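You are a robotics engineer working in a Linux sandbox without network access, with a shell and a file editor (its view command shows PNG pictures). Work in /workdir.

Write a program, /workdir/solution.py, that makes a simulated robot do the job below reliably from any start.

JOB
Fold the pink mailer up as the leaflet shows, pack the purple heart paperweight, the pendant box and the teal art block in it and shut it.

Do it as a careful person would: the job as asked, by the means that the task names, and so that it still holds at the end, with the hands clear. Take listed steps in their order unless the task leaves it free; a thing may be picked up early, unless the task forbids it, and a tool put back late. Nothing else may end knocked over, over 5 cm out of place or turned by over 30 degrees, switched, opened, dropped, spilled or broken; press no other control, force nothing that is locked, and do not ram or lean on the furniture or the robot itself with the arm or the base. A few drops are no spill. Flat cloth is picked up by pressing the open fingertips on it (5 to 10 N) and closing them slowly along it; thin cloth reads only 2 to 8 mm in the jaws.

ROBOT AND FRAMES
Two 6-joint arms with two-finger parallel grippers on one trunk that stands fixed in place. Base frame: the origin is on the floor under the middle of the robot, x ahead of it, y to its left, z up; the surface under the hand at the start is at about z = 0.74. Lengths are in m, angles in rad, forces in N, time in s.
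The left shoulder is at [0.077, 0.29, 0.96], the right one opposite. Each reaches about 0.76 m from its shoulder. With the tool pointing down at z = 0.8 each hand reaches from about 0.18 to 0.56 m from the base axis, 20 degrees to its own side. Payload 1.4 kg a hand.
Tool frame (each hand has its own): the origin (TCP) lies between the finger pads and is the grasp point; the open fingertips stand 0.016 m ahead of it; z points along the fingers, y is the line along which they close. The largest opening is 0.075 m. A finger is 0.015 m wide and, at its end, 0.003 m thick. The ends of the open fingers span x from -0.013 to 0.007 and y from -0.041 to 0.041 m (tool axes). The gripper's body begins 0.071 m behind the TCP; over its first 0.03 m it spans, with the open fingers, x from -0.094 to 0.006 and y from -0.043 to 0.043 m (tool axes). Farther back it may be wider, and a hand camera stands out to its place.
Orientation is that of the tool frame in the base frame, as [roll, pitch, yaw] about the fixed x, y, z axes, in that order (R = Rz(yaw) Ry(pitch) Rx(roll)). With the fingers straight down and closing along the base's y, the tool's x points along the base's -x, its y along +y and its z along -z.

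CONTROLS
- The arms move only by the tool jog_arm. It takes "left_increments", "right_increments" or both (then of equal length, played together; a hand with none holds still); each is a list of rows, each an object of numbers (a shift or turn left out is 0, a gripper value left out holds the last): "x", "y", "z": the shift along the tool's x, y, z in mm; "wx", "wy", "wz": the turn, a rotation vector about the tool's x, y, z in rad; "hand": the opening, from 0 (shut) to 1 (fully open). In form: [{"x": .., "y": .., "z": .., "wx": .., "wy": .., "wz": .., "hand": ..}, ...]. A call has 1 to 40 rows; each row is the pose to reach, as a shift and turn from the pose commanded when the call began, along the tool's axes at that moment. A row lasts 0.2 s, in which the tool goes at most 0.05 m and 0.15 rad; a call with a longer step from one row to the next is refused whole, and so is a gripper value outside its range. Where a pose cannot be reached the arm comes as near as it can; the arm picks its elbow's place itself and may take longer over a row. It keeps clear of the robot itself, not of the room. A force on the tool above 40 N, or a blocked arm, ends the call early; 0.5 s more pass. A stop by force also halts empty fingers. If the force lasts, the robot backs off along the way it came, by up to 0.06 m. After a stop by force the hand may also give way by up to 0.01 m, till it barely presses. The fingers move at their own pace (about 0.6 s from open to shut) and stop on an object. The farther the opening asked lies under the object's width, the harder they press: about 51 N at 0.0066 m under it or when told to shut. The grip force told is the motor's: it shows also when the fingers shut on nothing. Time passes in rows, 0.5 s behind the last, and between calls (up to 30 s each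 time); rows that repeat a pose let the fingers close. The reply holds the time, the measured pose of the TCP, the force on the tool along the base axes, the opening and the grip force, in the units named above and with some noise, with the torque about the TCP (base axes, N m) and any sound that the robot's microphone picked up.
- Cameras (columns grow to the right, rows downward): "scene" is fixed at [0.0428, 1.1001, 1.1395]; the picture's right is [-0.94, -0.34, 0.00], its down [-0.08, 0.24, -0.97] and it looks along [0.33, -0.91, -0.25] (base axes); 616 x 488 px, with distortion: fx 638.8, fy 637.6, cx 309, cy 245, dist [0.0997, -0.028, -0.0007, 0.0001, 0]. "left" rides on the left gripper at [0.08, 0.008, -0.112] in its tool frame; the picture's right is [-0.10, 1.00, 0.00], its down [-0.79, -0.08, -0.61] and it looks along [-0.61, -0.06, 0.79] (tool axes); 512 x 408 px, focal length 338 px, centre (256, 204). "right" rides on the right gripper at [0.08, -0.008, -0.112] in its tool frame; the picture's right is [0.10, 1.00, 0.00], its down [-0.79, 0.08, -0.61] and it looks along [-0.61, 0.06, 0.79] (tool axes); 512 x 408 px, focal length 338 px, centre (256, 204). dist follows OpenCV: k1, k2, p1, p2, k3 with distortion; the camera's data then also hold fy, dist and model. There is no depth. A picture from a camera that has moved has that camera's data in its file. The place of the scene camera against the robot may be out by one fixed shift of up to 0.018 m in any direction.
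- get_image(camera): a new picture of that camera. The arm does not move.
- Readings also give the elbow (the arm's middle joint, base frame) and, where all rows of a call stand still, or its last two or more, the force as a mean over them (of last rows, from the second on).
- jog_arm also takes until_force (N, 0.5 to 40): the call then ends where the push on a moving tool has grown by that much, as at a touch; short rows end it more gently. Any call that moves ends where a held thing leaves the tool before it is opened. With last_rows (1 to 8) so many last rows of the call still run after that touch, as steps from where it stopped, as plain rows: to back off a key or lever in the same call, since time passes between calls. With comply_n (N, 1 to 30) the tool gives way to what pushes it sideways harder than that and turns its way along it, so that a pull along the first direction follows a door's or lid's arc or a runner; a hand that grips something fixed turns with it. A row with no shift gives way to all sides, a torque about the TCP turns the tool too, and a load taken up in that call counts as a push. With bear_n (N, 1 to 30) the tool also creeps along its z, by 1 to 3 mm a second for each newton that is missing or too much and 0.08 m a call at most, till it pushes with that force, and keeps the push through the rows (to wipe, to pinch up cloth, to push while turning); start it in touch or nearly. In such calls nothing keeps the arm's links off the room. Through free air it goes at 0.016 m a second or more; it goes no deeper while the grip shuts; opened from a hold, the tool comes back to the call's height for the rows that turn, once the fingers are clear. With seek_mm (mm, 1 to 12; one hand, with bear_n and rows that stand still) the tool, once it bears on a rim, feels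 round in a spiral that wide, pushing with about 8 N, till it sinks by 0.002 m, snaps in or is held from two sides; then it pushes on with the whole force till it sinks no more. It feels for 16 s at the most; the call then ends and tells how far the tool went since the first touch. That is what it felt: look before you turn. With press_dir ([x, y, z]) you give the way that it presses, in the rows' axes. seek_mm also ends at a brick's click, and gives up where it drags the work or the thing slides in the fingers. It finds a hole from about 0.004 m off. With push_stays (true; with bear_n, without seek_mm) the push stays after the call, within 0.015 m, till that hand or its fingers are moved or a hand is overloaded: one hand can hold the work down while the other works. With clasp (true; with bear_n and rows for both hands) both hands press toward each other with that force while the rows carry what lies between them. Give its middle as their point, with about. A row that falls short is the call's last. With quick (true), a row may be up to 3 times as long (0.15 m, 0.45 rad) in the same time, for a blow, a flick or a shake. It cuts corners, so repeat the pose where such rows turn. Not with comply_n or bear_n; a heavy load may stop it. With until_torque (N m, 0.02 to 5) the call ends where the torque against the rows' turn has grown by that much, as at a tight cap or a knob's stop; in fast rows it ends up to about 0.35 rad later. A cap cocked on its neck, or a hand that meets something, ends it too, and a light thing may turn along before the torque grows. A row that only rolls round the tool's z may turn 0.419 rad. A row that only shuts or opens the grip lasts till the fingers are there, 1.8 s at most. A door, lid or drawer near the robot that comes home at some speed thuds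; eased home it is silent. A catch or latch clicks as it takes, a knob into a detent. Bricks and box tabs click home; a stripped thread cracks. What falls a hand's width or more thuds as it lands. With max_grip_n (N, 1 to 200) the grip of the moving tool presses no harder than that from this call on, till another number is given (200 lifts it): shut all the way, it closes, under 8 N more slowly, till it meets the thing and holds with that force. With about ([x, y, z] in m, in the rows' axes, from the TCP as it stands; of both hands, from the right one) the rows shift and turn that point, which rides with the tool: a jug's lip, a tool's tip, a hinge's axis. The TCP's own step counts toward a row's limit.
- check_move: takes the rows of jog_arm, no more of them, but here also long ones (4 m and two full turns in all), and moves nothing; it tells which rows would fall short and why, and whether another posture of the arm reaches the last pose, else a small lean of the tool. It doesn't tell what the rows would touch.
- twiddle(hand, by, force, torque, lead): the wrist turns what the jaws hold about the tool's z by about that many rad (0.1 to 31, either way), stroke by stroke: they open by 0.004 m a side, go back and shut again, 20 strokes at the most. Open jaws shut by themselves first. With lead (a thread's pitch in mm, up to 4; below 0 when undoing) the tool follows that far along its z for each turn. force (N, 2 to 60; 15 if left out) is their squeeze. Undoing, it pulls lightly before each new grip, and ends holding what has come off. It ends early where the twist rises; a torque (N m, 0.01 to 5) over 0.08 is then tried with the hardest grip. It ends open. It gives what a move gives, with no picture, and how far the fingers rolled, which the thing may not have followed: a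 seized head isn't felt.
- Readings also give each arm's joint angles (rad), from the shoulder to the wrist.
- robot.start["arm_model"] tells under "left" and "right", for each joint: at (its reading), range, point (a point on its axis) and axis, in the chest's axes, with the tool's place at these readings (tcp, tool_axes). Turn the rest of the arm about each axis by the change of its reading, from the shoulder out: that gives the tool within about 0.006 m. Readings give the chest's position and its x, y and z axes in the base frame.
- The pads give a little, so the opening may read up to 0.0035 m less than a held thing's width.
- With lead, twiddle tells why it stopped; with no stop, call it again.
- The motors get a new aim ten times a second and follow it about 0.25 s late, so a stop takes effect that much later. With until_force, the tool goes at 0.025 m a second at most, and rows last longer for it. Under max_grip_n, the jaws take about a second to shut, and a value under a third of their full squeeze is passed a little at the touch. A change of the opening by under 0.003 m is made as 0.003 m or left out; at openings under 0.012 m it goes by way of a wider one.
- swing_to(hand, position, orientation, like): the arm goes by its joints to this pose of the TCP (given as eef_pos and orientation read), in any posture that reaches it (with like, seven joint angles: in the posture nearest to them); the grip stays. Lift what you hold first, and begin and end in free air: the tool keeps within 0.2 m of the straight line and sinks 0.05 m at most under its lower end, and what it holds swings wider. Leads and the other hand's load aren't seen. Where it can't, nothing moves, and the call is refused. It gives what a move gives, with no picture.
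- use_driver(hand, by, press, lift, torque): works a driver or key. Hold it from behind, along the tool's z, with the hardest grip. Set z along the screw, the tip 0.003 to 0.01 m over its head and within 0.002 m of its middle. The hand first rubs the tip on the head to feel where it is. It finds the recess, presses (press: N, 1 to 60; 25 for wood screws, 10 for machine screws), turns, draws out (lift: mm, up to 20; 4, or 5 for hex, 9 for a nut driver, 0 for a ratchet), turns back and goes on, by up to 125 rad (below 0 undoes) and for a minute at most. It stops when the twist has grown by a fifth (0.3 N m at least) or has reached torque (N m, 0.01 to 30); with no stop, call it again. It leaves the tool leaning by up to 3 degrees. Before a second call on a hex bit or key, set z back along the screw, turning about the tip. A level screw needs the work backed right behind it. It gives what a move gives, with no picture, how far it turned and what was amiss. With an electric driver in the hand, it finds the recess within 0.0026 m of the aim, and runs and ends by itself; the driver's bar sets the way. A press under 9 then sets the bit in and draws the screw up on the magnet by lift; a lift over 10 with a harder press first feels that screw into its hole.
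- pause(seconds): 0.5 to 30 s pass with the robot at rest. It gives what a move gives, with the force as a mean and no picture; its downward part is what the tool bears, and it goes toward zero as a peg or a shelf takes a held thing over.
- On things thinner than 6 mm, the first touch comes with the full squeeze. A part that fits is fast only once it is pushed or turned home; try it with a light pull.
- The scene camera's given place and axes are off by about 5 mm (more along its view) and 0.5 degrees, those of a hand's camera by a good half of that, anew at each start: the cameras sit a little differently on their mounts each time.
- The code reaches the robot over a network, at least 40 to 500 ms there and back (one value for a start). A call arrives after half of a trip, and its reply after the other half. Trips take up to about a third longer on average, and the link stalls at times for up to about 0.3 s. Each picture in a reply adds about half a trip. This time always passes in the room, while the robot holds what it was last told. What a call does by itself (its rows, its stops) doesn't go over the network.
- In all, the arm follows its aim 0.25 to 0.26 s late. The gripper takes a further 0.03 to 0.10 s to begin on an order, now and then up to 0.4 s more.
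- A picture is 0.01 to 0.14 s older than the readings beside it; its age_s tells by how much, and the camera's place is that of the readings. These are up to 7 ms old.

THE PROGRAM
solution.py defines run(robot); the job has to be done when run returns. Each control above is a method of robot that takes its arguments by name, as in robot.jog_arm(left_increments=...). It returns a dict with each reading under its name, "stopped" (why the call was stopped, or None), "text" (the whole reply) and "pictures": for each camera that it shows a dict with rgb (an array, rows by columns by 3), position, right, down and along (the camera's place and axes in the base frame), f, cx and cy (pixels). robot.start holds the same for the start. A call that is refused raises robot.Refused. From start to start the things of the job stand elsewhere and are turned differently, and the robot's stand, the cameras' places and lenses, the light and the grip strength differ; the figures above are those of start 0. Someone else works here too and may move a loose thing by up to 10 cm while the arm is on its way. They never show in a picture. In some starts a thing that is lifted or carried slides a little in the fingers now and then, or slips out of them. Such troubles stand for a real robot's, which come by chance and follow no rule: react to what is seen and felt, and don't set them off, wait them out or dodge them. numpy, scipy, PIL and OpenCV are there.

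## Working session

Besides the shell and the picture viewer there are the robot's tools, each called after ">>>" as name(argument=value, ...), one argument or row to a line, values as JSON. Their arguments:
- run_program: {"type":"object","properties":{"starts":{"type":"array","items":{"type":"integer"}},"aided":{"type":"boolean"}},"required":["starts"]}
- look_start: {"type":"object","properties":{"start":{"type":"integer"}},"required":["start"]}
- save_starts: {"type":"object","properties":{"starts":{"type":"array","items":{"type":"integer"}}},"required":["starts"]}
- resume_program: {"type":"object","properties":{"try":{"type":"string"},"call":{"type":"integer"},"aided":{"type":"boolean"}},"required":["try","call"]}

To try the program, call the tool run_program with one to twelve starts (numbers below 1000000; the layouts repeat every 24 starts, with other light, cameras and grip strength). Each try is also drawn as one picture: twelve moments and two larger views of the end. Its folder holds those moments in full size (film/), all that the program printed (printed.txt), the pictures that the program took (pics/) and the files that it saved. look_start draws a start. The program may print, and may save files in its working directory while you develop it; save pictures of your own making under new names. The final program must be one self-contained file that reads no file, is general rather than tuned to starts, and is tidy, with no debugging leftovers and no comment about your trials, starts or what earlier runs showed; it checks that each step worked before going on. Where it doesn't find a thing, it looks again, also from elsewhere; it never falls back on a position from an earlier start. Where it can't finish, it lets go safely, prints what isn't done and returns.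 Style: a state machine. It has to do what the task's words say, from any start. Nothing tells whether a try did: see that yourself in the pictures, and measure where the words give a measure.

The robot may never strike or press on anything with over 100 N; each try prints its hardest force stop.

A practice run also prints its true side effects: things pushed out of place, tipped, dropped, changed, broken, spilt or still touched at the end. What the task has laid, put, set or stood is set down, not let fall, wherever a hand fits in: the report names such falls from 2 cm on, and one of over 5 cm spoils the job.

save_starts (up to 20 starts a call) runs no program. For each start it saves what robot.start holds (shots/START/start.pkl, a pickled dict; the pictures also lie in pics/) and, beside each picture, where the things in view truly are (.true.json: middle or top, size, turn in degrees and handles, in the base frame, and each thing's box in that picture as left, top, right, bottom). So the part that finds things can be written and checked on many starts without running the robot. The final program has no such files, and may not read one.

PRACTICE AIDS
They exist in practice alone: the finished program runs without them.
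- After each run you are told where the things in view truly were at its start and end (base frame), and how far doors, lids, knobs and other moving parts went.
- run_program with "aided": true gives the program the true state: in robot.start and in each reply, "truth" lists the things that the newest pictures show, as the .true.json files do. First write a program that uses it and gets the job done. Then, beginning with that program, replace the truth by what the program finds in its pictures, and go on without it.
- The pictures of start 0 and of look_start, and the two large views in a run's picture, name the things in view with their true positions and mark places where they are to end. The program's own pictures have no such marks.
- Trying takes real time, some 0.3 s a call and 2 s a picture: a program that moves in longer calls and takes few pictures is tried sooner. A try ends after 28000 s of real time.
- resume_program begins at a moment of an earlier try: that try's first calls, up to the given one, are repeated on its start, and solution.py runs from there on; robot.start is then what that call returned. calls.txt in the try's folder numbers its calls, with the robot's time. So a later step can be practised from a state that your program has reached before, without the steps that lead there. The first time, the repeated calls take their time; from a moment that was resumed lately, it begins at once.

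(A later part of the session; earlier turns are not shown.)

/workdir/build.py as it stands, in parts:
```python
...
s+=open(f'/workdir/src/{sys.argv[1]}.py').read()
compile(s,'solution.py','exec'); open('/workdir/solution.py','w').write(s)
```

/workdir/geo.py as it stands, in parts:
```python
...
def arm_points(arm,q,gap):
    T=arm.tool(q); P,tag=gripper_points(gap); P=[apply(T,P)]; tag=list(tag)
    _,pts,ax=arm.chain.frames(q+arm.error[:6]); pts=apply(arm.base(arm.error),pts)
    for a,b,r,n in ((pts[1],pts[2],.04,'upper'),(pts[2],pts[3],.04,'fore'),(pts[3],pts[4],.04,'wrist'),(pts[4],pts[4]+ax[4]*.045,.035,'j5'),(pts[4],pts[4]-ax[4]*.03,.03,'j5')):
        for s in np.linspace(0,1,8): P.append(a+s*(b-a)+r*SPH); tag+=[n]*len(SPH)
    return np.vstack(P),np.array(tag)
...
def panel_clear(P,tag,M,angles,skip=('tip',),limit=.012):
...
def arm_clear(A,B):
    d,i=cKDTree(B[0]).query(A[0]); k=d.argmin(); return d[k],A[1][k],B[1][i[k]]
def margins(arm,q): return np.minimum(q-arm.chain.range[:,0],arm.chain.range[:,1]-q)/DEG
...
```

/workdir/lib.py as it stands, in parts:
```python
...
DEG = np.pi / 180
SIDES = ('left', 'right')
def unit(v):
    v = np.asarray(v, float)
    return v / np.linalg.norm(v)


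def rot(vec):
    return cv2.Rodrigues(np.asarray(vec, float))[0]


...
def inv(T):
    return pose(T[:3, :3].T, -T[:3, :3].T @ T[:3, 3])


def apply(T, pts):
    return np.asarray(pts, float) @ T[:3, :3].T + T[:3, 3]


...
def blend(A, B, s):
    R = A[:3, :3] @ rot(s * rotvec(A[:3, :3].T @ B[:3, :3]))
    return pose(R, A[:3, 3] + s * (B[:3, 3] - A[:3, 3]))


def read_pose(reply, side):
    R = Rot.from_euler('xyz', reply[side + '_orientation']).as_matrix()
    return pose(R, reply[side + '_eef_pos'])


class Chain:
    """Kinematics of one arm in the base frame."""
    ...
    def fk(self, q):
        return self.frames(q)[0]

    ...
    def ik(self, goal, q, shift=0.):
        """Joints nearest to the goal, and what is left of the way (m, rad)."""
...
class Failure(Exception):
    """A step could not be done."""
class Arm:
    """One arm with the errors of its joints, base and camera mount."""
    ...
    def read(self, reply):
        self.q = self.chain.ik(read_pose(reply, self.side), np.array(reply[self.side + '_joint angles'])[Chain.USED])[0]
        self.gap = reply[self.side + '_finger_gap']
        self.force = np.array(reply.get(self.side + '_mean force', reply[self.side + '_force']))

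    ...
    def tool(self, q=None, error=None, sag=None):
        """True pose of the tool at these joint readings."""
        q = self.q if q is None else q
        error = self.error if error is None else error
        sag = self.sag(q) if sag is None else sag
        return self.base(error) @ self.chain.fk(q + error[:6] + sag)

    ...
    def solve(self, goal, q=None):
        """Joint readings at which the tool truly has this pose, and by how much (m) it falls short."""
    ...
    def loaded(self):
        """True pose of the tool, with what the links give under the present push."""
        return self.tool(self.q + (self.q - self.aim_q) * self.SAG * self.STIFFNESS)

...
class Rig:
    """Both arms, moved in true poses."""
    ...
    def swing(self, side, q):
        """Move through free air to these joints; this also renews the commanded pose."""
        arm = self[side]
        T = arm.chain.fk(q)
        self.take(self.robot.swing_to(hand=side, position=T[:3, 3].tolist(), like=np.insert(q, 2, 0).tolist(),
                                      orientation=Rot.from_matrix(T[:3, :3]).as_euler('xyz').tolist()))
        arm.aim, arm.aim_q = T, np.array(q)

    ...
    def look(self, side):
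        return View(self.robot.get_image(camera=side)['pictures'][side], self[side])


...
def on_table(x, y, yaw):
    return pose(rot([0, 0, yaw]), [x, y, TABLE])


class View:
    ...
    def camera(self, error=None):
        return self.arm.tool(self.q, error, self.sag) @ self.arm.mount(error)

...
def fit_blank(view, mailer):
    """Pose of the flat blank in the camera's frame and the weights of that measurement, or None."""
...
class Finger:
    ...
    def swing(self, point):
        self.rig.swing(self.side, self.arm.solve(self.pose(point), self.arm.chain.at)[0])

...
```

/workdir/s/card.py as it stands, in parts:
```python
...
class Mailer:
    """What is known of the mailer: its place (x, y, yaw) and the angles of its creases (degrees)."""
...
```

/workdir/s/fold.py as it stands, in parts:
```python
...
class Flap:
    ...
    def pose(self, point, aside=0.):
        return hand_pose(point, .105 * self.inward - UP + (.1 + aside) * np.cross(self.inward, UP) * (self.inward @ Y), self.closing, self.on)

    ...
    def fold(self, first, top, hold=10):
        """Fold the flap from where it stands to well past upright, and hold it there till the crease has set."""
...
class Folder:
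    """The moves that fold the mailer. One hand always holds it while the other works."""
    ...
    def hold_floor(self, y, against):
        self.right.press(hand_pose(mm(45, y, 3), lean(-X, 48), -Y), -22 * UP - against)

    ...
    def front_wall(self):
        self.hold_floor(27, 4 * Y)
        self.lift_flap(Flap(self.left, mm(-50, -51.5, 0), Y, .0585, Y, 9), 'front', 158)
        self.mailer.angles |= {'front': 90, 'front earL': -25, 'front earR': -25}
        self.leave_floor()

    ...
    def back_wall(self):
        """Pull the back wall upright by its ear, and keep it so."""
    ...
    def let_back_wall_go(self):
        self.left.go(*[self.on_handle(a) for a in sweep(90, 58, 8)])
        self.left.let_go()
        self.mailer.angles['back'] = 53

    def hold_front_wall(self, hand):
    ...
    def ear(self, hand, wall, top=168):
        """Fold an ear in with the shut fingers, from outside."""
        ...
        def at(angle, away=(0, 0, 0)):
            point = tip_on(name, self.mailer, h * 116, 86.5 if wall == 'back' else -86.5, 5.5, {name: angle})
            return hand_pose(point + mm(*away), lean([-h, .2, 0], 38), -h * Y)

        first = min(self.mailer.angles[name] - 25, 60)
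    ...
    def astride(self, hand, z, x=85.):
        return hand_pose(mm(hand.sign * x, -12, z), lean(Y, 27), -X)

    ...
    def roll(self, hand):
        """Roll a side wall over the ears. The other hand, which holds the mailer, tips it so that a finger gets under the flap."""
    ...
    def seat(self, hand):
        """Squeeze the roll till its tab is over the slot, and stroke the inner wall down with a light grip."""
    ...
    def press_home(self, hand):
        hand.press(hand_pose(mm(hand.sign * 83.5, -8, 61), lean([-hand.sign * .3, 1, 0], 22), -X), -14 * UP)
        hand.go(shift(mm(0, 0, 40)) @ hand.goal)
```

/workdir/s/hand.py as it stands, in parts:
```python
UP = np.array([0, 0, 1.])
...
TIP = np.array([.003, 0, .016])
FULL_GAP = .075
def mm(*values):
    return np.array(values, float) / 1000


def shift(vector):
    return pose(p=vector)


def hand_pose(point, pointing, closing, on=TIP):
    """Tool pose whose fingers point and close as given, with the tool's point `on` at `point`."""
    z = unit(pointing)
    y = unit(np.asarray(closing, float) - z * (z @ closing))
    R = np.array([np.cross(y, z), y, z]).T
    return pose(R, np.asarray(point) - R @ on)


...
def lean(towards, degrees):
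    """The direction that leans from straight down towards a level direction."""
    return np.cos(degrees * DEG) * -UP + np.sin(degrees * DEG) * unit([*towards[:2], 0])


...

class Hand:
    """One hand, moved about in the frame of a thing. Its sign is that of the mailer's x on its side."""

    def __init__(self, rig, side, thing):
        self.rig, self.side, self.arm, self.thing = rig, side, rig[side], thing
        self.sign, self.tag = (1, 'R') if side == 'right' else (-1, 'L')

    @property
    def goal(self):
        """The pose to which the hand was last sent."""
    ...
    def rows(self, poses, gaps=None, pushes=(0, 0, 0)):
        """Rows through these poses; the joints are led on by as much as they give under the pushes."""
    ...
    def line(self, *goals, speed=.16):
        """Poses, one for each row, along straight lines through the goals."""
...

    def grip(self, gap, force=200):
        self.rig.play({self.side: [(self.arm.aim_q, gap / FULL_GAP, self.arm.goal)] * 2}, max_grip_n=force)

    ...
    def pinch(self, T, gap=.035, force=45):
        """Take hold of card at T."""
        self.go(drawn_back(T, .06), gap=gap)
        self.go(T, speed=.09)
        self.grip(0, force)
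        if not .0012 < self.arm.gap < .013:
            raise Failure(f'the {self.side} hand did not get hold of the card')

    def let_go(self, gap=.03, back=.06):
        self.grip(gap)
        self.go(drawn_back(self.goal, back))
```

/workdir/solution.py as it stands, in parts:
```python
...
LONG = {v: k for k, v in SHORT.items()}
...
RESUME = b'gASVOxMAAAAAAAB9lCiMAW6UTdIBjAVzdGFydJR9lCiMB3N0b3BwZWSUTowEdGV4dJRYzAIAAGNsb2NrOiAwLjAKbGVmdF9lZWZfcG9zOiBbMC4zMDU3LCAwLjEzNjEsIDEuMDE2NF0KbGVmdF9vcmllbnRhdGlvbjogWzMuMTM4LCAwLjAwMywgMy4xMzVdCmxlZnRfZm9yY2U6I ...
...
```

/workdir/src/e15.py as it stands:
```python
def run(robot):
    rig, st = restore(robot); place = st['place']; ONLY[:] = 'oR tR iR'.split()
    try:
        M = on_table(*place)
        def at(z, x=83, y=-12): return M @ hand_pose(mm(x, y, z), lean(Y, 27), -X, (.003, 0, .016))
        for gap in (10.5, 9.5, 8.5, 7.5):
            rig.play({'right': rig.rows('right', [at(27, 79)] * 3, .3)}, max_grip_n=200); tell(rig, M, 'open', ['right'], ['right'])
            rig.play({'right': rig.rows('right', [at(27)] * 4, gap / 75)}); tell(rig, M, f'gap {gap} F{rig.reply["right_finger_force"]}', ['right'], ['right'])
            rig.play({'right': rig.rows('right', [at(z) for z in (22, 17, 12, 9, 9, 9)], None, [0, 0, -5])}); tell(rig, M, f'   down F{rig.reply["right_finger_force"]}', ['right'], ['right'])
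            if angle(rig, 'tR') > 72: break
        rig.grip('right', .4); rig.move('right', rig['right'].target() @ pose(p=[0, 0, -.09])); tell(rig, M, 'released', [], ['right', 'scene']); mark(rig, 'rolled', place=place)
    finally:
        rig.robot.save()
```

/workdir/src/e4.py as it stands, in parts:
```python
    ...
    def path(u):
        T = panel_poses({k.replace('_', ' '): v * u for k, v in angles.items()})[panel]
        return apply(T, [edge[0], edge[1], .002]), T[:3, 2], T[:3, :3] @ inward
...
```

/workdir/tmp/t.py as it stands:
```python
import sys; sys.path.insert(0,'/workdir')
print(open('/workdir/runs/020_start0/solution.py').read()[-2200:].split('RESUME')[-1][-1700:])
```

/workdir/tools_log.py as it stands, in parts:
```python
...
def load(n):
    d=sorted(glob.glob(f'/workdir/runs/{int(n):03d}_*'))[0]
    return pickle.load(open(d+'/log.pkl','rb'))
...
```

View /workdir/tmp/m1.png

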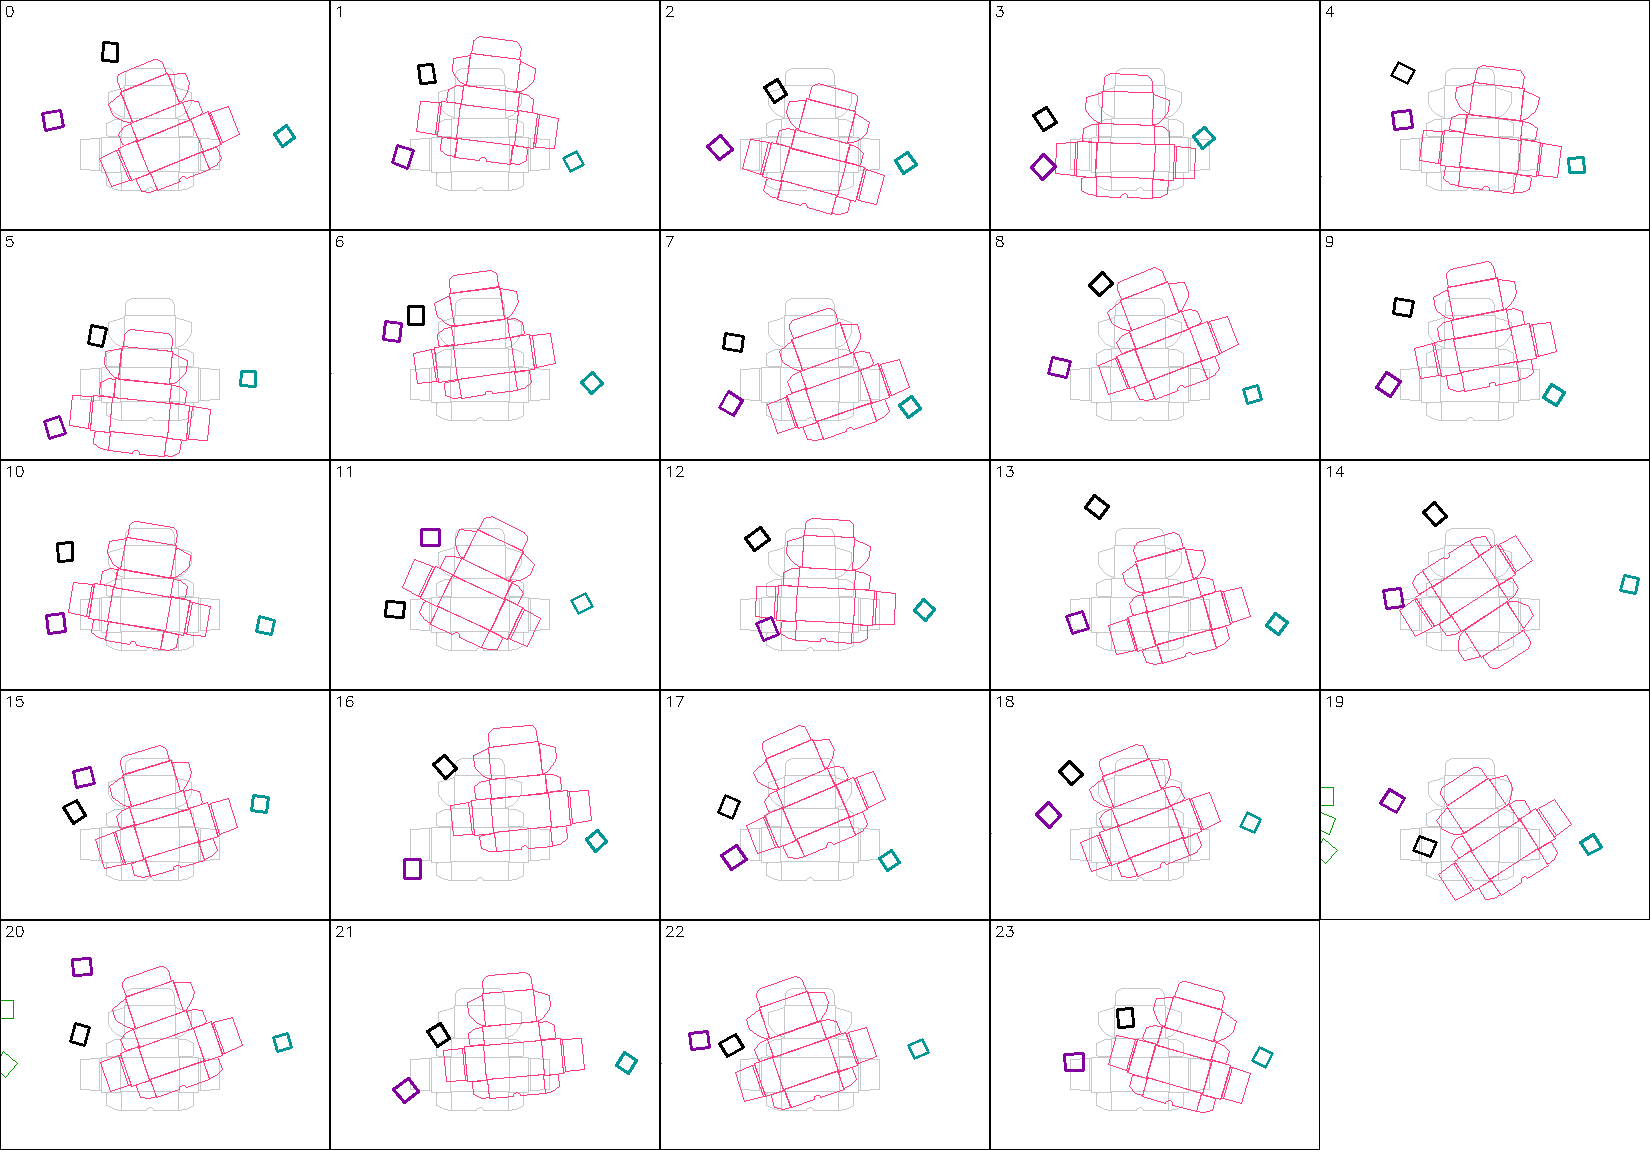

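```bash
cd /workdir; mkdir -p d; cat > d/dev0.py <<'EOF'


import pickle, base64, sys, copy
np.set_printoptions(precision=1, suppress=True, linewidth=200)
SHORT = {'front wall': 'F', 'back wall': 'B', 'lid': 'lid', 'tuck flap': 'tuck', 'left front ear': 'feL', 'right front ear': 'feR', 'left back ear': 'beL', 'right back ear': 'beR',
         'left outer wall': 'oL', 'right outer wall': 'oR', 'left wall top': 'tL', 'right wall top': 'tR', 'left inner wall': 'iL', 'right inner wall': 'iR', 'left lid wing': 'wL', 'right lid wing': 'wR'}
NAME = dict(F='front', B='back', lid='lid', tuck='tuck', **{a + t: b + t for a, b in dict(fe='front ear', be='back ear', o='outer', t='top', i='inner', w='wing').items() for t in 'LR'})
HIDE = {'call', 'play', 'follow', 'run', 'wrapped', '<listcomp>', '<genexpr>', '<module>', 'main', 'step'}
class Log:
    def __init__(self, robot, base=0):
        self.r = robot; self.start = robot.start; self.Refused = robot.Refused; self.log = [('start', {}, robot.start)]; self.n = base; self.last = robot.start; self.marks = {}
        self.lines = []; self.known = {}; self.shown = {}; self.rig = None; self.mailer = None; self.film = None; self.M = None
    def note(self, *a):
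        self.lines.append('      # ' + ' '.join(str(x) for x in a))
    def __getattr__(self, name):
        def call(**k):
            f = sys._getframe(1); names = []
            while f is not None and f.f_globals is globals():
                if f.f_code.co_name not in HIDE: names.append(f.f_code.co_name)
                f = f.f_back
            self.n += 1
            r = getattr(self.r, name)(**k); self.log.append((name, k, r)); self.last = r; r['n'] = self.n; r['where'] = '.'.join(names[::-1][-4:])
            s = f"{self.n:4d} {r.get('clock', 0) or 0:5.0f} {r['where']}"
            for t in r.get('truth', []):
                if 'now' in t and t['name'].startswith('pink mailer '): self.known[SHORT[t['name'][12:]]] = t['now']
                if t['name'] == 'pink mailer': self.M = (*t['centre'][:2], t['yaw'], t['tilt'])
            ch = {n: v for n, v in self.known.items() if abs(v - self.shown.get(n, 0)) > 1.5}; self.shown.update(ch)
            s += ' | ' + ' '.join(f'{n}={v:.0f}' for n, v in ch.items())
            if self.M and self.M != self.shown.get('M'): s += f' M={self.M[0]*1e3:.0f},{self.M[1]*1e3:.0f},{self.M[2]:.0f},t{self.M[3]}'; self.shown['M'] = self.M
            if name == 'get_image' and self.rig:
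                r['arms'] = {sd: dict(error=a.error.copy(), q=a.q.copy(), gap=a.gap) for sd, a in self.rig.arms.items()}; r['known'] = dict(self.known); r['M'] = self.M
                if self.mailer: r['belief'] = (self.mailer.place.copy(), dict(self.mailer.angles))
            if any('heard' in l for l in r['text'].split('\n')): s += ' ' + ' '.join(l for l in r['text'].split('\n') if 'heard' in l)
            if r['stopped']: s += ' STOP ' + r['stopped']; print('STOP', self.n, r['where'], r['stopped'][:90])
            self.lines.append(s); self.moved = [sd for sd in SIDES if sd + '_increments' in k or k.get('hand') == sd]
            return r
        return call
    def save(self):
        pickle.dump(self.log, open('log.pkl', 'wb')); pickle.dump(self.marks, open('marks.pkl', 'wb')); open('trace.txt', 'w').write('\n'.join(self.lines) + '\n')

def _wrap():
    play = Rig.play
    def wrapped(self, rows, **o):
        L = self.robot; L.rig = self
        try: play(self, rows, **o)
        finally:
            M = L.mailer.frame if L.mailer else np.eye(4)
            for sd in rows:
                a = self[sd]; p = apply(inv(M) @ a.loaded(), [.003, 0, .016]); g = apply(inv(M) @ a.goal, [.003, 0, .016])
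                L.lines[-1] += f" |{sd[0]} {np.round(p * 1e3).astype(int)} d{np.round((p - g) * 1e3).astype(int)} g{a.gap * 1e3:.1f}"
            if L.film:
                for c in L.film(list(rows), L.last.get('where', '')): L.get_image(camera=c); L.lines.pop() if L.lines[-1].endswith('| ') else None
    Rig.play = wrapped
_wrap()

def mark(rig, name, **state):
    r = rig.robot
    r.marks[name] = dict(n=r.n, start={k: v for k, v in r.start.items() if k not in ('pictures', 'truth')}, clicks=rig.clicks, known=dict(r.known), M=r.M,
                         arms={s: dict(error=a.error, aim=a.aim, aim_q=a.aim_q, hand=a.hand, q=a.q, gap=a.gap, force=a.force, goal=a.goal) for s, a in rig.arms.items()}, state=pickle.loads(pickle.dumps(state)))
    r.lines.append(f'MARK {name} {r.n}')

def restore(robot):
    m = pickle.loads(base64.b64decode(RESUME)); robot = Log(robot, m['n']); robot.start = m['start']; rig = Rig(robot); robot.rig = rig
    robot.known = dict(m.get('known', {})); robot.M = m.get('M'); rig.clicks = m.get('clicks', 0)
    for s in SIDES:
        rig[s].__dict__.update(m['arms'][s])
        if 'goal' not in m['arms'][s]: rig[s].goal = rig[s].tool(rig[s].aim_q)
    return rig, m['state']

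def angles_known(rig):
    return {NAME[k]: v for k, v in rig.robot.known.items()}
EOF
cat > mk.py <<'EOF'
#!/usr/bin/env python3
# mk.py exp [run mark]   |  mk.py final
import sys, glob, pickle, base64, os
ORDER=['kin','arm','card','hand','vision','calib','track','items','rest','fold','lid','pack','job']
s=''.join(open(f'/workdir/s/{p}.py').read() for p in ORDER if os.path.exists(f'/workdir/s/{p}.py'))
open('/workdir/lib.py','w').write(s)
if sys.argv[1]=='lib': sys.exit()
if sys.argv[1]!='final':
    s+=open('/workdir/d/dev0.py').read()
    if len(sys.argv)>2:
        r=sys.argv[2]; d=sorted(glob.glob(f'/workdir/runs/{int(r):03d}_*' if r.isdigit() else f'/workdir/runs/{r}*'))[0]; m=pickle.load(open(d+'/marks.pkl','rb'))[sys.argv[3]]
        s+=f"\nRESUME = {base64.b64encode(pickle.dumps(m))!r}\n"; print('resume',os.path.basename(d),m['n'])
    else: s+="\nRESUME = None\n"
    s+=open(f'/workdir/d/{sys.argv[1]}.py').read()
compile(s,'solution.py','exec'); open('/workdir/solution.py','w').write(s)
EOF
cat >> s/fold.py <<'EOF'

    def rest(self, *hands):
        self.rig.play({hand.side: hand.rows(hand.line(rest_pose(hand.sign)), FULL_GAP) for hand in hands})
EOF
cat > s/rest.py <<'EOF'


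def rest_pose(sign):
    """Where a hand waits and looks at the mailer, in the mailer's frame."""
    heading = unit([-sign, .8, 0])
    return hand_pose(mm(sign * 165, -70, 215), lean(heading, 10), np.cross(UP, heading))


def drag(rig, mailer, place, press=9.):
    """Slide the flat blank to a place, with a fingertip of each hand on it."""
    first, last = mailer.frame, on_table(*place)
    across = blend(first, last, .5)[1, :3]
    pairs = [(mm(-120, 0, 3), mm(120, 0, 3)), (mm(0, -85, 3), mm(0, 155, 3)), (mm(-105, -75, 3), mm(105, 75, 3)), (mm(-105, 75, 3), mm(105, -75, 3))]
    points = sorted(max(pairs, key=lambda pair: abs(unit(pair[0] - pair[1]) @ across)), key=lambda point: -point @ across)
    hands = [Hand(rig, side, ROOM) for side in SIDES]
    ways = [[hand_pose(apply(blend(first, last, s), point), lean([.6, hand.sign, 0], 12), Y) for s in np.linspace(0, 1, 14)] for hand, point in zip(hands, points)]
    pushes = [press * (.65 * unit(way[-1][:3, 3] - way[0][:3, 3] + 1e-6) - UP) for way in ways]

    def both(rows):
        rig.play({hand.side: rows(hand, way, push) for hand, way, push in zip(hands, ways, pushes)})

    for hand, way in zip(hands, ways):
        hand.swing(shift(.06 * UP) @ way[0])
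    both(lambda hand, way, _: hand.rows(hand.line(shift(.006 * UP) @ way[0]), 0.))
    both(lambda hand, way, _: hand.rows([shift(.003 * UP) @ way[0], way[0], way[0]], pushes=np.outer([0, -.5, -1], press * UP)))
    both(lambda hand, way, push: hand.rows(way, pushes=push))
    for _ in range(2):
        for hand, way, push in zip(hands, ways, pushes):
            aside = (push + 150 * (apply(way[-1], TIP) - hand.where()))[:2]
            push[:2] = aside * min(1, .8 * press / np.linalg.norm(aside))
        both(lambda hand, way, push: hand.rows([way[-1]] * 2, pushes=push))
    both(lambda hand, way, _: hand.rows([way[-1]] + hand.line(shift(.08 * UP) @ way[-1])))
    mailer.place = np.array(place, float)
EOF
./py - <<'EOF'
import re
p='/workdir/s/hand.py'; s=open(p).read()
s=s.replace('''class Hand:
    """One hand''','''class Room:
    frame = np.eye(4)


ROOM = Room()


class Hand:
    """One hand''')
s=s.replace('''    def grip(self, gap''','''    def swing(self, T):
        q, short = self.arm.solve(self.thing.frame @ T, self.arm.chain.at)
        if short > .004:
            raise Failure(f'the {self.side} hand cannot reach {np.round((self.thing.frame @ T)[:3, 3], 3)}')
        self.rig.swing(self.side, q)

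    def grip(self, gap''')
open(p,'w').write(s)
EOF
cat > d/f1.py <<'EOF'

OFF = np.array([.0115, -.003, -.4 * DEG])
def relook(rig, mailer, side='left'):
    view = rig.look(side)
    if not view: return
    T = view.camera() @ fit_blank(view, mailer.frame)[0]
    mailer.place = np.array([T[0, 3], T[1, 3], np.arctan2(T[1, 0], T[0, 0])]); rig.robot.note('place', mailer.place * [1e3, 1e3, 1 / DEG])

def inspect(F, hands=None):
    rig = F.rig
    for h in hands or (F.left, F.right): rig.look(h.side)
    rig.robot.get_image(camera='scene')
    F.mailer.angles |= angles_known(rig)
    M = rig.robot.M
    if M and not hasattr(F, 'M0'): F.M0, F.p0 = M, F.mailer.place.copy()
    if M: F.mailer.place = F.p0 + (np.array(M[:3]) - F.M0[:3]) * [1, 1, DEG]
    print(rig.robot.n, ' '.join(f'{k}={v:.0f}' for k, v in rig.robot.known.items() if abs(v) > 2), M)

def steps(F):
    L, R = F.left, F.right
    def start(): drag(F.rig, F.mailer, [.40, 0, -90 * DEG]); F.rest(L, R); relook(F.rig, F.mailer); inspect(F)
    def front(): F.front_wall(); F.rest(L, R); inspect(F)
    def handle(): F.handle(); F.rest(L, R); inspect(F)
    def back(): F.back_wall(); inspect(F, [R])
    def beR(): F.ear(R, 'back'); F.rest(R); inspect(F, [R]); F.let_back_wall_go(); F.rest(L); inspect(F)
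    def feR(): F.hold_front_wall(L); F.ear(R, 'front'); F.rest(R); L.let_go(); F.rest(L); inspect(F)
    def feL(): F.hold_front_wall(R); F.ear(L, 'front'); F.rest(L); R.let_go(); F.rest(R); inspect(F)
    def rollR(): F.back_wall(); inspect(F, [R]); F.roll(R); inspect(F, [R])
    def seatR(): F.seat(R); F.press_home(R); F.rest(R); inspect(F, [R]); L.let_go(); F.rest(L); inspect(F)
    def rollL(): R.pinch(F.astride(R, 30)); F.roll(L); inspect(F, [L])
    def seatL(): F.seat(L); F.press_home(L); F.rest(L); R.let_go(); F.rest(R); inspect(F)
    return [start, front, handle, back, beR, feR, feL, rollR, seatR, rollL, seatL]

def run(robot):
    rig, st = restore(robot)
    F = Folder(rig, Mailer(st['place'], st.get('angles'))); rig.robot.mailer = F.mailer; F.__dict__.update(st.get('extra', {}))
    try:
        S = steps(F); names = [s.__name__ for s in S]
        for s in S[names.index(st.get('next', 'start')):names.index(LAST) + 1]:
            s(); k = names.index(s.__name__) + 1
            if k < len(S): mark(rig, names[k], place=F.mailer.place, angles=F.mailer.angles, next=names[k], extra={k: getattr(F, k) for k in ('M0', 'p0') if hasattr(F, k)})
    finally:
        rig.robot.save()
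LAST = 'seatL'
EOF
cat > mock.py <<'EOF'
# kinematic dry run of a RESUME build: reach errors, arm clearance, gripper-panel clearance
import sys, pickle, base64, runpy, numpy as np, os
os.chdir('/workdir/tmp')
G=runpy.run_path('/workdir/solution.py'); globals().update({k:G[k] for k in ('Chain','pose','rot','Rot','SIDES','read_pose','DEG')})
class Refused(Exception): pass
sys.path.insert(0,'/workdir'); import geo
gl=G['run'].__globals__; LOG=[]
init=gl['Log'].__init__
def init2(self,*a): init(self,*a); LOG.append(self)
gl['Log'].__init__=init2
def where():
    f=sys._getframe(1); n=[]
    while f:
        if f.f_code.co_filename.endswith('solution.py') and f.f_code.co_name not in gl['HIDE']: n.append(f.f_code.co_name)
        f=f.f_back
    return '.'.join(n[::-1])
class Mock:
    Refused=Refused
    def __init__(s):
        m=pickle.loads(base64.b64decode(G['RESUME'])); s.start=m['start']
        s.ch={a:Chain(s.start,a) for a in SIDES}; s.q={a:m['arms'][a]['aim_q'].copy() for a in SIDES}; s.hand={a:m['arms'][a]['hand'] for a in SIDES}
        s.arms={a:geo.Arm(s.start,a) for a in SIDES}
        for a in SIDES: s.arms[a].error=m['arms'][a]['error']
        s.T={a:s.ch[a].fk(s.q[a]) for a in SIDES}; s.rows=0; s.worst={}
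    def check(s,moved):
        P={a:geo.arm_points(s.arms[a],s.q[a],s.hand[a]*.075) for a in SIDES}
        d=geo.arm_clear(*P.values()); W=s.worst
        if d[0]<.022: W[f'arms {d[1]}-{d[2]}']=min(W.get(f'arms {d[1]}-{d[2]}',99),round(d[0]*1e3))
        M=LOG[0].mailer
        for a in moved:
            m=geo.margins(s.arms[a],s.q[a])
            if m.min()<4: k=f'{a} j{m.argmin()+1}'; W[k]=min(W.get(k,99),round(m.min()))
            if M:
                for c in geo.panel_clear(*P[a],M.frame,M.angles,limit=.005):
                    k,v=c.split(':'); k=a[0]+' '+k; W[k]=min(W.get(k,99),int(v))
    def reply(s):
        if s.worst: print('  !',where(),s.worst); s.worst={}
        r=dict(text='',stopped=None,pictures={},truth=[],clock=s.rows*.2)
        for a in SIDES:
            T=s.T[a]; r[a+'_eef_pos']=T[:3,3]; r[a+'_orientation']=Rot.from_matrix(T[:3,:3]).as_euler('xyz'); r[a+'_joint angles']=np.insert(s.q[a],2,0)
            r[a+'_finger_force']=0; r[a+'_finger_gap']=max(s.hand[a]*.075,.007); r[a+'_force']=[0,0,0]
        return r
    def jog_arm(s,left_increments=None,right_increments=None,**k):
        R={a:r for a,r in (('left',left_increments),('right',right_increments)) if r}; T0=dict(s.T); n=len(next(iter(R.values()))); s.rows+=n
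        for i in range(n):
            for a in R:
                w=R[a][i]; T=T0[a]@pose(rot([w['wx'],w['wy'],w['wz']]),np.array([w['x'],w['y'],w['z']])/1e3)
                d=np.linalg.inv(s.T[a])@T; ang=np.linalg.norm(Rot.from_matrix(d[:3,:3]).as_rotvec())
                if np.linalg.norm(d[:3,3])>.05 or ang>.15: print('!!! LONG ROW',where(),a,np.round(d[:3,3],3),round(ang,2))
                q,e1,e2=s.ch[a].ik(T,s.q[a])
                if e1>.001 or e2>.01: print('!!! SHORT',where(),a,round(e1,4),round(e2,3),np.round(q/DEG))
                if np.abs(q-s.q[a]).max()>.4: print('!!! JUMP',where(),a,np.round((q-s.q[a])/DEG))
                s.q[a]=q; s.T[a]=T; s.hand[a]=w['hand']
            if i%2==0 or i==n-1: s.check(R)
        return s.reply()
    def swing_to(s,hand,position,orientation,like):
        q0=s.q[hand]; q1=np.array(like)[Chain.USED]
        for u in np.linspace(0,1,8): s.q[hand]=q0+u*(q1-q0); s.check([hand])
        s.T[hand]=s.ch[hand].fk(s.q[hand]); s.rows+=12; return s.reply()
    def pause(s,seconds): s.rows+=seconds*5; return s.reply()
    def get_image(s,camera): return dict(text='',stopped=None,pictures={})
gl['Rig'].look=lambda self,side: None
gl['MOCK']=True
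m=Mock(); G['run'](m); print('time',m.rows*.2,'calls',LOG[0].n)
EOF
./py mk.py f1 20 cal && time ./py mock.py 2>&1 | tail -70
```

```text
resume 020_start0 36
46  None
  ! front.front_wall.hold_floor.press {'r floor~finger': 0, 'r outerR~finger': 0, 'r table~finger': -25}
  ! front.front_wall.lift_flap.pry.meet.go {'arms finger-palm': 13}
  ! front.front_wall.lift_flap.pry.meet {'arms finger-palm': 12}
  ! front.front_wall.lift_flap.pry.meet {'arms finger-finger': 12, 'arms finger-palm': 6}
  ! front.front_wall.lift_flap.pry {'arms finger-palm': 11}
  ! front.front_wall.lift_flap.pry.meet.go {'arms finger-palm': 13}
  ! front.front_wall.lift_flap.pry.meet {'arms finger-palm': 12}
  ! front.front_wall.lift_flap.pry.meet {'arms finger-finger': 12, 'arms finger-palm': 6}
  ! front.front_wall.lift_flap.pry {'arms finger-palm': 11}
  ! front.front_wall.lift_flap.pry.meet.go {'arms finger-palm': 13}
  ! front.front_wall.lift_flap.pry.meet {'arms finger-palm': 12}
  ! front.front_wall.lift_flap.pry.meet {'arms finger-finger': 12, 'arms finger-palm': 6}
  ! front.front_wall.lift_flap.pry {'arms finger-palm': 11}
Traceback (most recent call last):
  File "/workdir/mock.py", line 64, in <module>
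    m=Mock(); G['run'](m); print('time',m.rows*.2,'calls',LOG[0].n)
              ~~~~~~~~^^^
  File "/workdir/solution.py", line 1011, in run
    s(); k = names.index(s.__name__) + 1
    ~^^
  File "/workdir/solution.py", line 993, in front
    def front(): F.front_wall(); F.rest(L, R); inspect(F)
                 ~~~~~~~~~~~~^^
  File "/workdir/solution.py", line 795, in front_wall
    self.lift_flap(Flap(self.left, mm(-50, -51.5, 0), Y, .0585, Y, 9), 'front', 158)
    ~~~~~~~~~~~~~~^^^^^^^^^^^^^^^^^^^^^^^^^^^^^^^^^^^^^^^^^^^^^^^^^^^^^^^^^^^^^^^^^^
  File "/workdir/solution.py", line 789, in lift_flap
    raise Failure(f'the {name} did not come up')
<run_path>.Failure: the front did not come up
real	0m5.443s
user	0m5.377s
sys	0m0.039s
```

```bash
cd /workdir; sed -i "s/^gl\['MOCK'\]=True/gl['MOCK']=True\nif len(sys.argv)<2: gl['Arm'].give=lambda self,q,push: 0*q\nelse: Mock.check=lambda s,m: None; gl['Arm'].loaded=lambda self: self.goal/" mock.py; time ./py mock.py 2>&1 | tail -70;  ./py mock.py ff 2>&1 | tail -30
```

```text
  ! feL.ear.go {'l front~finger': 0}
121  None
  ! rollR.back_wall.pinch.grip {'l back earL~finger': 3}
  ! rollR.back_wall {'l back earL~finger': 3}
127  None
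  ! rollR.roll.go {'l lid~finger': 2, 'l back earL~finger': 4, 'l wingL~finger': 2, 'l tuck~finger': 3}
  ! rollR.roll {'l lid~finger': 2, 'l tuck~finger': 4, 'l back earL~finger': 4, 'l wingL~finger': 2}
  ! rollR.roll {'arms j5-j5': 13}
134  None
  ! seatR.seat {'r front earR~finger': 0, 'r outerR~finger': 0, 'r topR~finger': 0, 'r innerR~finger': 0}
  ! seatR.seat.grip {'r front earR~finger': 4, 'r outerR~finger': 0, 'r topR~finger': 1}
  ! seatR.seat {'r front earR~finger': 2, 'r outerR~finger': 0, 'r topR~finger': 0, 'r innerR~finger': 0}
  ! seatR.seat {'r front earR~finger': 2, 'r outerR~finger': 0, 'r topR~finger': 0, 'r innerR~finger': 0, 'r back earR~finger': 4}
  ! seatR.seat {'r outerR~finger': 1, 'r topR~finger': 3}
  ! seatR.seat {'r front earR~finger': 0, 'r outerR~finger': 0, 'r topR~finger': 0, 'r innerR~finger': 0}
  ! seatR.seat.grip {'r front earR~finger': 4, 'r outerR~finger': 0, 'r topR~finger': 1}
  ! seatR.seat {'r front earR~finger': 2, 'r outerR~finger': 0, 'r topR~finger': 0, 'r innerR~finger': 0}
  ! seatR.seat {'r front earR~finger': 2, 'r outerR~finger': 0, 'r topR~finger': 0, 'r innerR~finger': 0, 'r back earR~finger': 4}
  ! seatR.seat {'r outerR~finger': 1, 'r topR~finger': 3}
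  ! seatR.seat {'r front earR~finger': 0, 'r outerR~finger': 0, 'r topR~finger': 0, 'r innerR~finger': 0}
  ! seatR.seat.grip {'r front earR~finger': 4, 'r outerR~finger': 0, 'r topR~finger': 1}
  ! seatR.seat {'r front earR~finger': 2, 'r outerR~finger': 0, 'r topR~finger': 0, 'r innerR~finger': 0}
  ! seatR.seat {'r front earR~finger': 2, 'r outerR~finger': 0, 'r topR~finger': 0, 'r innerR~finger': 0, 'r back earR~finger': 4}
  ! seatR.seat {'r outerR~finger': 1, 'r topR~finger': 3}
  ! seatR.seat {'r front earR~finger': 0, 'r outerR~finger': 0, 'r topR~finger': 0, 'r innerR~finger': 0}
  ! seatR.seat.grip {'r front earR~finger': 4, 'r outerR~finger': 0, 'r topR~finger': 1}
  ! seatR.seat {'r front earR~finger': 2, 'r outerR~finger': 0, 'r topR~finger': 0, 'r innerR~finger': 0}
  ! seatR.seat {'r front earR~finger': 1, 'r outerR~finger': 0, 'r topR~finger': 0, 'r innerR~finger': 0, 'r back earR~finger': 4}
  ! seatR.seat {'r outerR~finger': 1, 'r topR~finger': 3}
  ! seatR.press_home.press.go {'r tuck~finger': 0, 'r lid~finger': 1}
  ! seatR.press_home.press {'r lid~finger': 0, 'r tuck~finger': 0, 'r wingR~finger': 0}
  ! seatR.press_home.go {'r lid~finger': 0, 'r tuck~finger': 0, 'r wingR~finger': 0}
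  ! seatR.rest {'r tuck~finger': 0}
165  None
  ! seatR.let_go.grip {'l lid~finger': 2}
  ! seatR.let_go.go {'l lid~finger': 2}
169  None
  ! rollL.pinch.grip {'r front earR~finger': 0, 'r outerR~finger': 2, 'r topR~finger': 0, 'r innerR~finger': 1}
  ! rollL.roll.go {'r front earR~finger': 0, 'r outerR~finger': 1, 'r topR~finger': 0, 'r innerR~finger': 0}
  ! rollL.roll {'r front earR~finger': 0, 'r outerR~finger': 0, 'r topR~finger': 0, 'r innerR~finger': 0}
  ! rollL.roll {'arms j5-j5': 10}
179  None
  ! seatL.seat {'arms j5-j5': 20, 'l front earL~finger': 0, 'l outerL~finger': 0, 'l topL~finger': 0, 'l innerL~finger': 0}
  ! seatL.seat.grip {'arms j5-j5': 20, 'l front earL~finger': 4, 'l outerL~finger': 0, 'l topL~finger': 1}
  ! seatL.seat {'arms j5-j5': 22, 'l front earL~finger': 2, 'l outerL~finger': 0, 'l topL~finger': 0, 'l innerL~finger': 0}
  ! seatL.seat {'l front earL~finger': 2, 'l outerL~finger': 0, 'l topL~finger': 0, 'l innerL~finger': 0, 'l back earL~finger': 4}
  ! seatL.seat {'arms j5-j5': 20, 'l outerL~finger': 1, 'l topL~finger': 3}
  ! seatL.seat {'arms j5-j5': 20, 'l front earL~finger': 0, 'l outerL~finger': 0, 'l topL~finger': 0, 'l innerL~finger': 0}
  ! seatL.seat.grip {'arms j5-j5': 20, 'l front earL~finger': 4, 'l outerL~finger': 0, 'l topL~finger': 1}
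  ! seatL.seat {'arms j5-j5': 22, 'l front earL~finger': 2, 'l outerL~finger': 0, 'l topL~finger': 0, 'l innerL~finger': 0}
  ! seatL.seat {'l front earL~finger': 2, 'l outerL~finger': 0, 'l topL~finger': 0, 'l innerL~finger': 0, 'l back earL~finger': 4}
  ! seatL.seat {'arms j5-j5': 20, 'l outerL~finger': 1, 'l topL~finger': 3}
  ! seatL.seat {'arms j5-j5': 20, 'l front earL~finger': 0, 'l outerL~finger': 0, 'l topL~finger': 0, 'l innerL~finger': 0}
  ! seatL.seat.grip {'arms j5-j5': 20, 'l front earL~finger': 4, 'l outerL~finger': 0, 'l topL~finger': 1}
  ! seatL.seat {'arms j5-j5': 22, 'l front earL~finger': 2, 'l outerL~finger': 0, 'l topL~finger': 0, 'l innerL~finger': 0}
  ! seatL.seat {'l front earL~finger': 2, 'l outerL~finger': 0, 'l topL~finger': 0, 'l innerL~finger': 0, 'l back earL~finger': 4}
  ! seatL.seat {'arms j5-j5': 20, 'l outerL~finger': 1, 'l topL~finger': 3}
  ! seatL.seat {'arms j5-j5': 20, 'l front earL~finger': 0, 'l outerL~finger': 0, 'l topL~finger': 0, 'l innerL~finger': 0}
  ! seatL.seat.grip {'arms j5-j5': 20, 'l front earL~finger': 4, 'l outerL~finger': 0, 'l topL~finger': 1}
  ! seatL.seat {'arms j5-j5': 22, 'l front earL~finger': 2, 'l outerL~finger': 0, 'l topL~finger': 0, 'l innerL~finger': 0}
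  ! seatL.seat {'l front earL~finger': 1, 'l outerL~finger': 0, 'l topL~finger': 0, 'l innerL~finger': 0, 'l back earL~finger': 4}
  ! seatL.seat {'arms j5-j5': 20, 'l outerL~finger': 1, 'l topL~finger': 3}
  ! seatL.seat.let_go.grip {'arms j5-j5': 20}
  ! seatL.seat.let_go.go {'arms j5-j5': 20}
  ! seatL.press_home.press.go {'l tuck~finger': 0, 'l lid~finger': 1}
  ! seatL.press_home.press {'l lid~finger': 0, 'l tuck~finger': 0, 'l wingL~finger': 0}
  ! seatL.press_home.go {'l lid~finger': 0, 'l tuck~finger': 0, 'l wingL~finger': 0}
  ! seatL.rest {'l tuck~finger': 0}
213  None
time 242.8 calls 213
46  None
62  None
78  None
84  None
90  None
95  None
108  None
121  None
127  None
134  None
165  None
169  None
179  None
213  None
time 243.60000000000002 calls 213
real	0m27.577s
user	0m27.476s
sys	0m0.060s
```

```bash
cd /workdir; sed -i 's/hand_pose(mm(hand.sign \* 83.5, -8, 61), lean(\[-hand.sign \* .3, 1, 0\], 22), -X)/hand_pose(mm(hand.sign * 83.5, -12, 61), lean([-hand.sign * .3, 1, 0], 32), -X)/' s/fold.py; ./py mk.py f1 20 cal; ./py mock.py 2>&1 | grep -v 'seat[LR].seat' | head -60
```

```text
resume 020_start0 36
46  None
  ! front.front_wall.lift_flap.pry {'arms finger-palm': 10}
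  ! front.front_wall.lift_flap.pry.go {'arms finger-palm': 10}
  ! front.front_wall.lift_flap.fold {'arms finger-palm': 6, 'arms finger-finger': 3}
  ! front.front_wall.lift_flap.fold.go {'arms finger-finger': 15}
62  None
78  None
  ! back.back_wall.pinch.grip {'l back earL~finger': 2}
  ! back.back_wall {'l back earL~finger': 2}
84  None
  ! beR.ear.go {'r wingR~finger': 0}
  ! beR.ear {'r wingR~finger': 0, 'r lid~finger': 0, 'r back earR~finger': 5, 'r tuck~finger': 0, 'r lid~palm': 0, 'r tuck~palm': 0, 'r wingR~palm': 0, 'r tuck~motor': 0}
  ! beR.ear.go {'r lid~finger': 0, 'r tuck~motor': 0, 'r wingR~finger': 0, 'r lid~palm': 1, 'r tuck~palm': 0, 'r wingR~palm': 0}
  ! beR.rest {'r wingR~finger': 0}
90  None
  ! beR.let_back_wall_go.go {'l lid~finger': 0, 'l back earL~finger': 4, 'l wingL~finger': 0, 'l tuck~palm': 0, 'l tuck~motor': 0}
  ! beR.let_back_wall_go.let_go.grip {'l lid~finger': 0, 'l tuck~motor': 0, 'l wingL~finger': 0}
  ! beR.let_back_wall_go.let_go.go {'l lid~finger': 0, 'l tuck~motor': 0, 'l wingL~finger': 0, 'l tuck~finger': 0}
95  None
  ! feR.hold_front_wall.pinch.grip {'l front~finger': 0}
  ! feR.hold_front_wall {'l front~finger': 0}
  ! feR.ear {'r front~finger': 0}
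  ! feR.ear.go {'r front~finger': 0}
108  None
  ! feL.hold_front_wall.pinch.grip {'r front~finger': 0}
  ! feL.hold_front_wall {'r front~finger': 0}
  ! feL.ear {'l front~finger': 0}
  ! feL.ear.go {'l front~finger': 0}
121  None
  ! rollR.back_wall.pinch.grip {'l back earL~finger': 3}
  ! rollR.back_wall {'l back earL~finger': 3}
127  None
  ! rollR.roll.go {'l lid~finger': 2, 'l back earL~finger': 4, 'l wingL~finger': 2, 'l tuck~finger': 3}
  ! rollR.roll {'l lid~finger': 2, 'l tuck~finger': 4, 'l back earL~finger': 4, 'l wingL~finger': 2}
  ! rollR.roll {'arms j5-j5': 13}
134  None
165  None
  ! seatR.let_go.grip {'l lid~finger': 2}
  ! seatR.let_go.go {'l lid~finger': 2}
169  None
  ! rollL.pinch.grip {'r front earR~finger': 0, 'r outerR~finger': 2, 'r topR~finger': 0, 'r innerR~finger': 1}
  ! rollL.roll.go {'r front earR~finger': 0, 'r outerR~finger': 1, 'r topR~finger': 0, 'r innerR~finger': 0}
  ! rollL.roll {'r front earR~finger': 0, 'r outerR~finger': 0, 'r topR~finger': 0, 'r innerR~finger': 0}
  ! rollL.roll {'arms j5-j5': 10}
179  None
213  None
time 242.8 calls 213
```

```bash
cd /workdir; ./py - <<'EOF'
p='/workdir/s/fold.py'; s=open(p).read()
s=s.replace("hand_pose(mm(45, y, 3), lean(-X, 48), -Y)","hand_pose(mm(60, y, 3), lean(-X, 48), -Y)").replace("mm(-50, -51.5, 0)","mm(-56, -51.5, 0)")
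s=s.replace('''            return hand_pose(point + mm(*away), lean([-h, .2, 0], 38), -h * Y)
''','''            heading = [-h, .2 if wall == 'front' else np.interp(angle, [20, 120], [0, .6]), 0]
            return hand_pose(point + mm(*away), lean(heading, 38 if wall == 'front' else 52), np.cross(UP, heading))
''')
open(p,'w').write(s)
p='/workdir/d/f1.py'; s=open(p).read()
s=s.replace("rig.robot.mailer = F.mailer;","rig.robot.mailer = F.mailer; rig.robot.film = lambda sides, w: ['scene'] if any(k in w for k in ('fold', 'pry', 'back_wall', 'ear', 'roll', 'seat')) and not w.endswith('.go') else [];")
open(p,'w').write(s)
EOF
./py mk.py f1 20 cal; ./py mock.py 2>&1 | grep -v 'seat[LR]' | head -22
```

```text
resume 020_start0 36
46  None
  ! front.front_wall.lift_flap.pry {'arms finger-palm': 20}
  ! front.front_wall.lift_flap.pry.go {'arms finger-palm': 20}
  ! front.front_wall.lift_flap.fold {'arms finger-finger': 13}
68  None
90  None
  ! back.back_wall.pinch.grip {'l back earL~finger': 2}
  ! back.back_wall {'l back earL~finger': 2}
99  None
  ! beR.ear {'r wingR~finger': 0, 'r back earR~finger': 5, 'r lid~finger': 0, 'r tuck~finger': 0, 'r tuck~palm': 0}
  ! beR.ear.go {'r lid~finger': 0, 'r tuck~palm': 0, 'r wingR~finger': 0}
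106  None
  ! beR.let_back_wall_go.go {'l lid~finger': 0, 'l back earL~finger': 4, 'l wingL~finger': 0, 'l tuck~palm': 0, 'l tuck~motor': 0}
  ! beR.let_back_wall_go.let_go.grip {'l lid~finger': 0, 'l tuck~motor': 0, 'l wingL~finger': 0}
  ! beR.let_back_wall_go.let_go.go {'l lid~finger': 0, 'l tuck~motor': 0, 'l wingL~finger': 0, 'l tuck~finger': 0}
112  None
  ! feR.hold_front_wall.pinch.grip {'l front~finger': 0}
  ! feR.hold_front_wall {'l front~finger': 0}
  ! feR.ear {'r front earR~finger': 5, 'r front~finger': 0}
  ! feR.ear.go {'r front~finger': 0}
126  None
  ! feL.hold_front_wall.pinch.grip {'r front~finger': 0}
```

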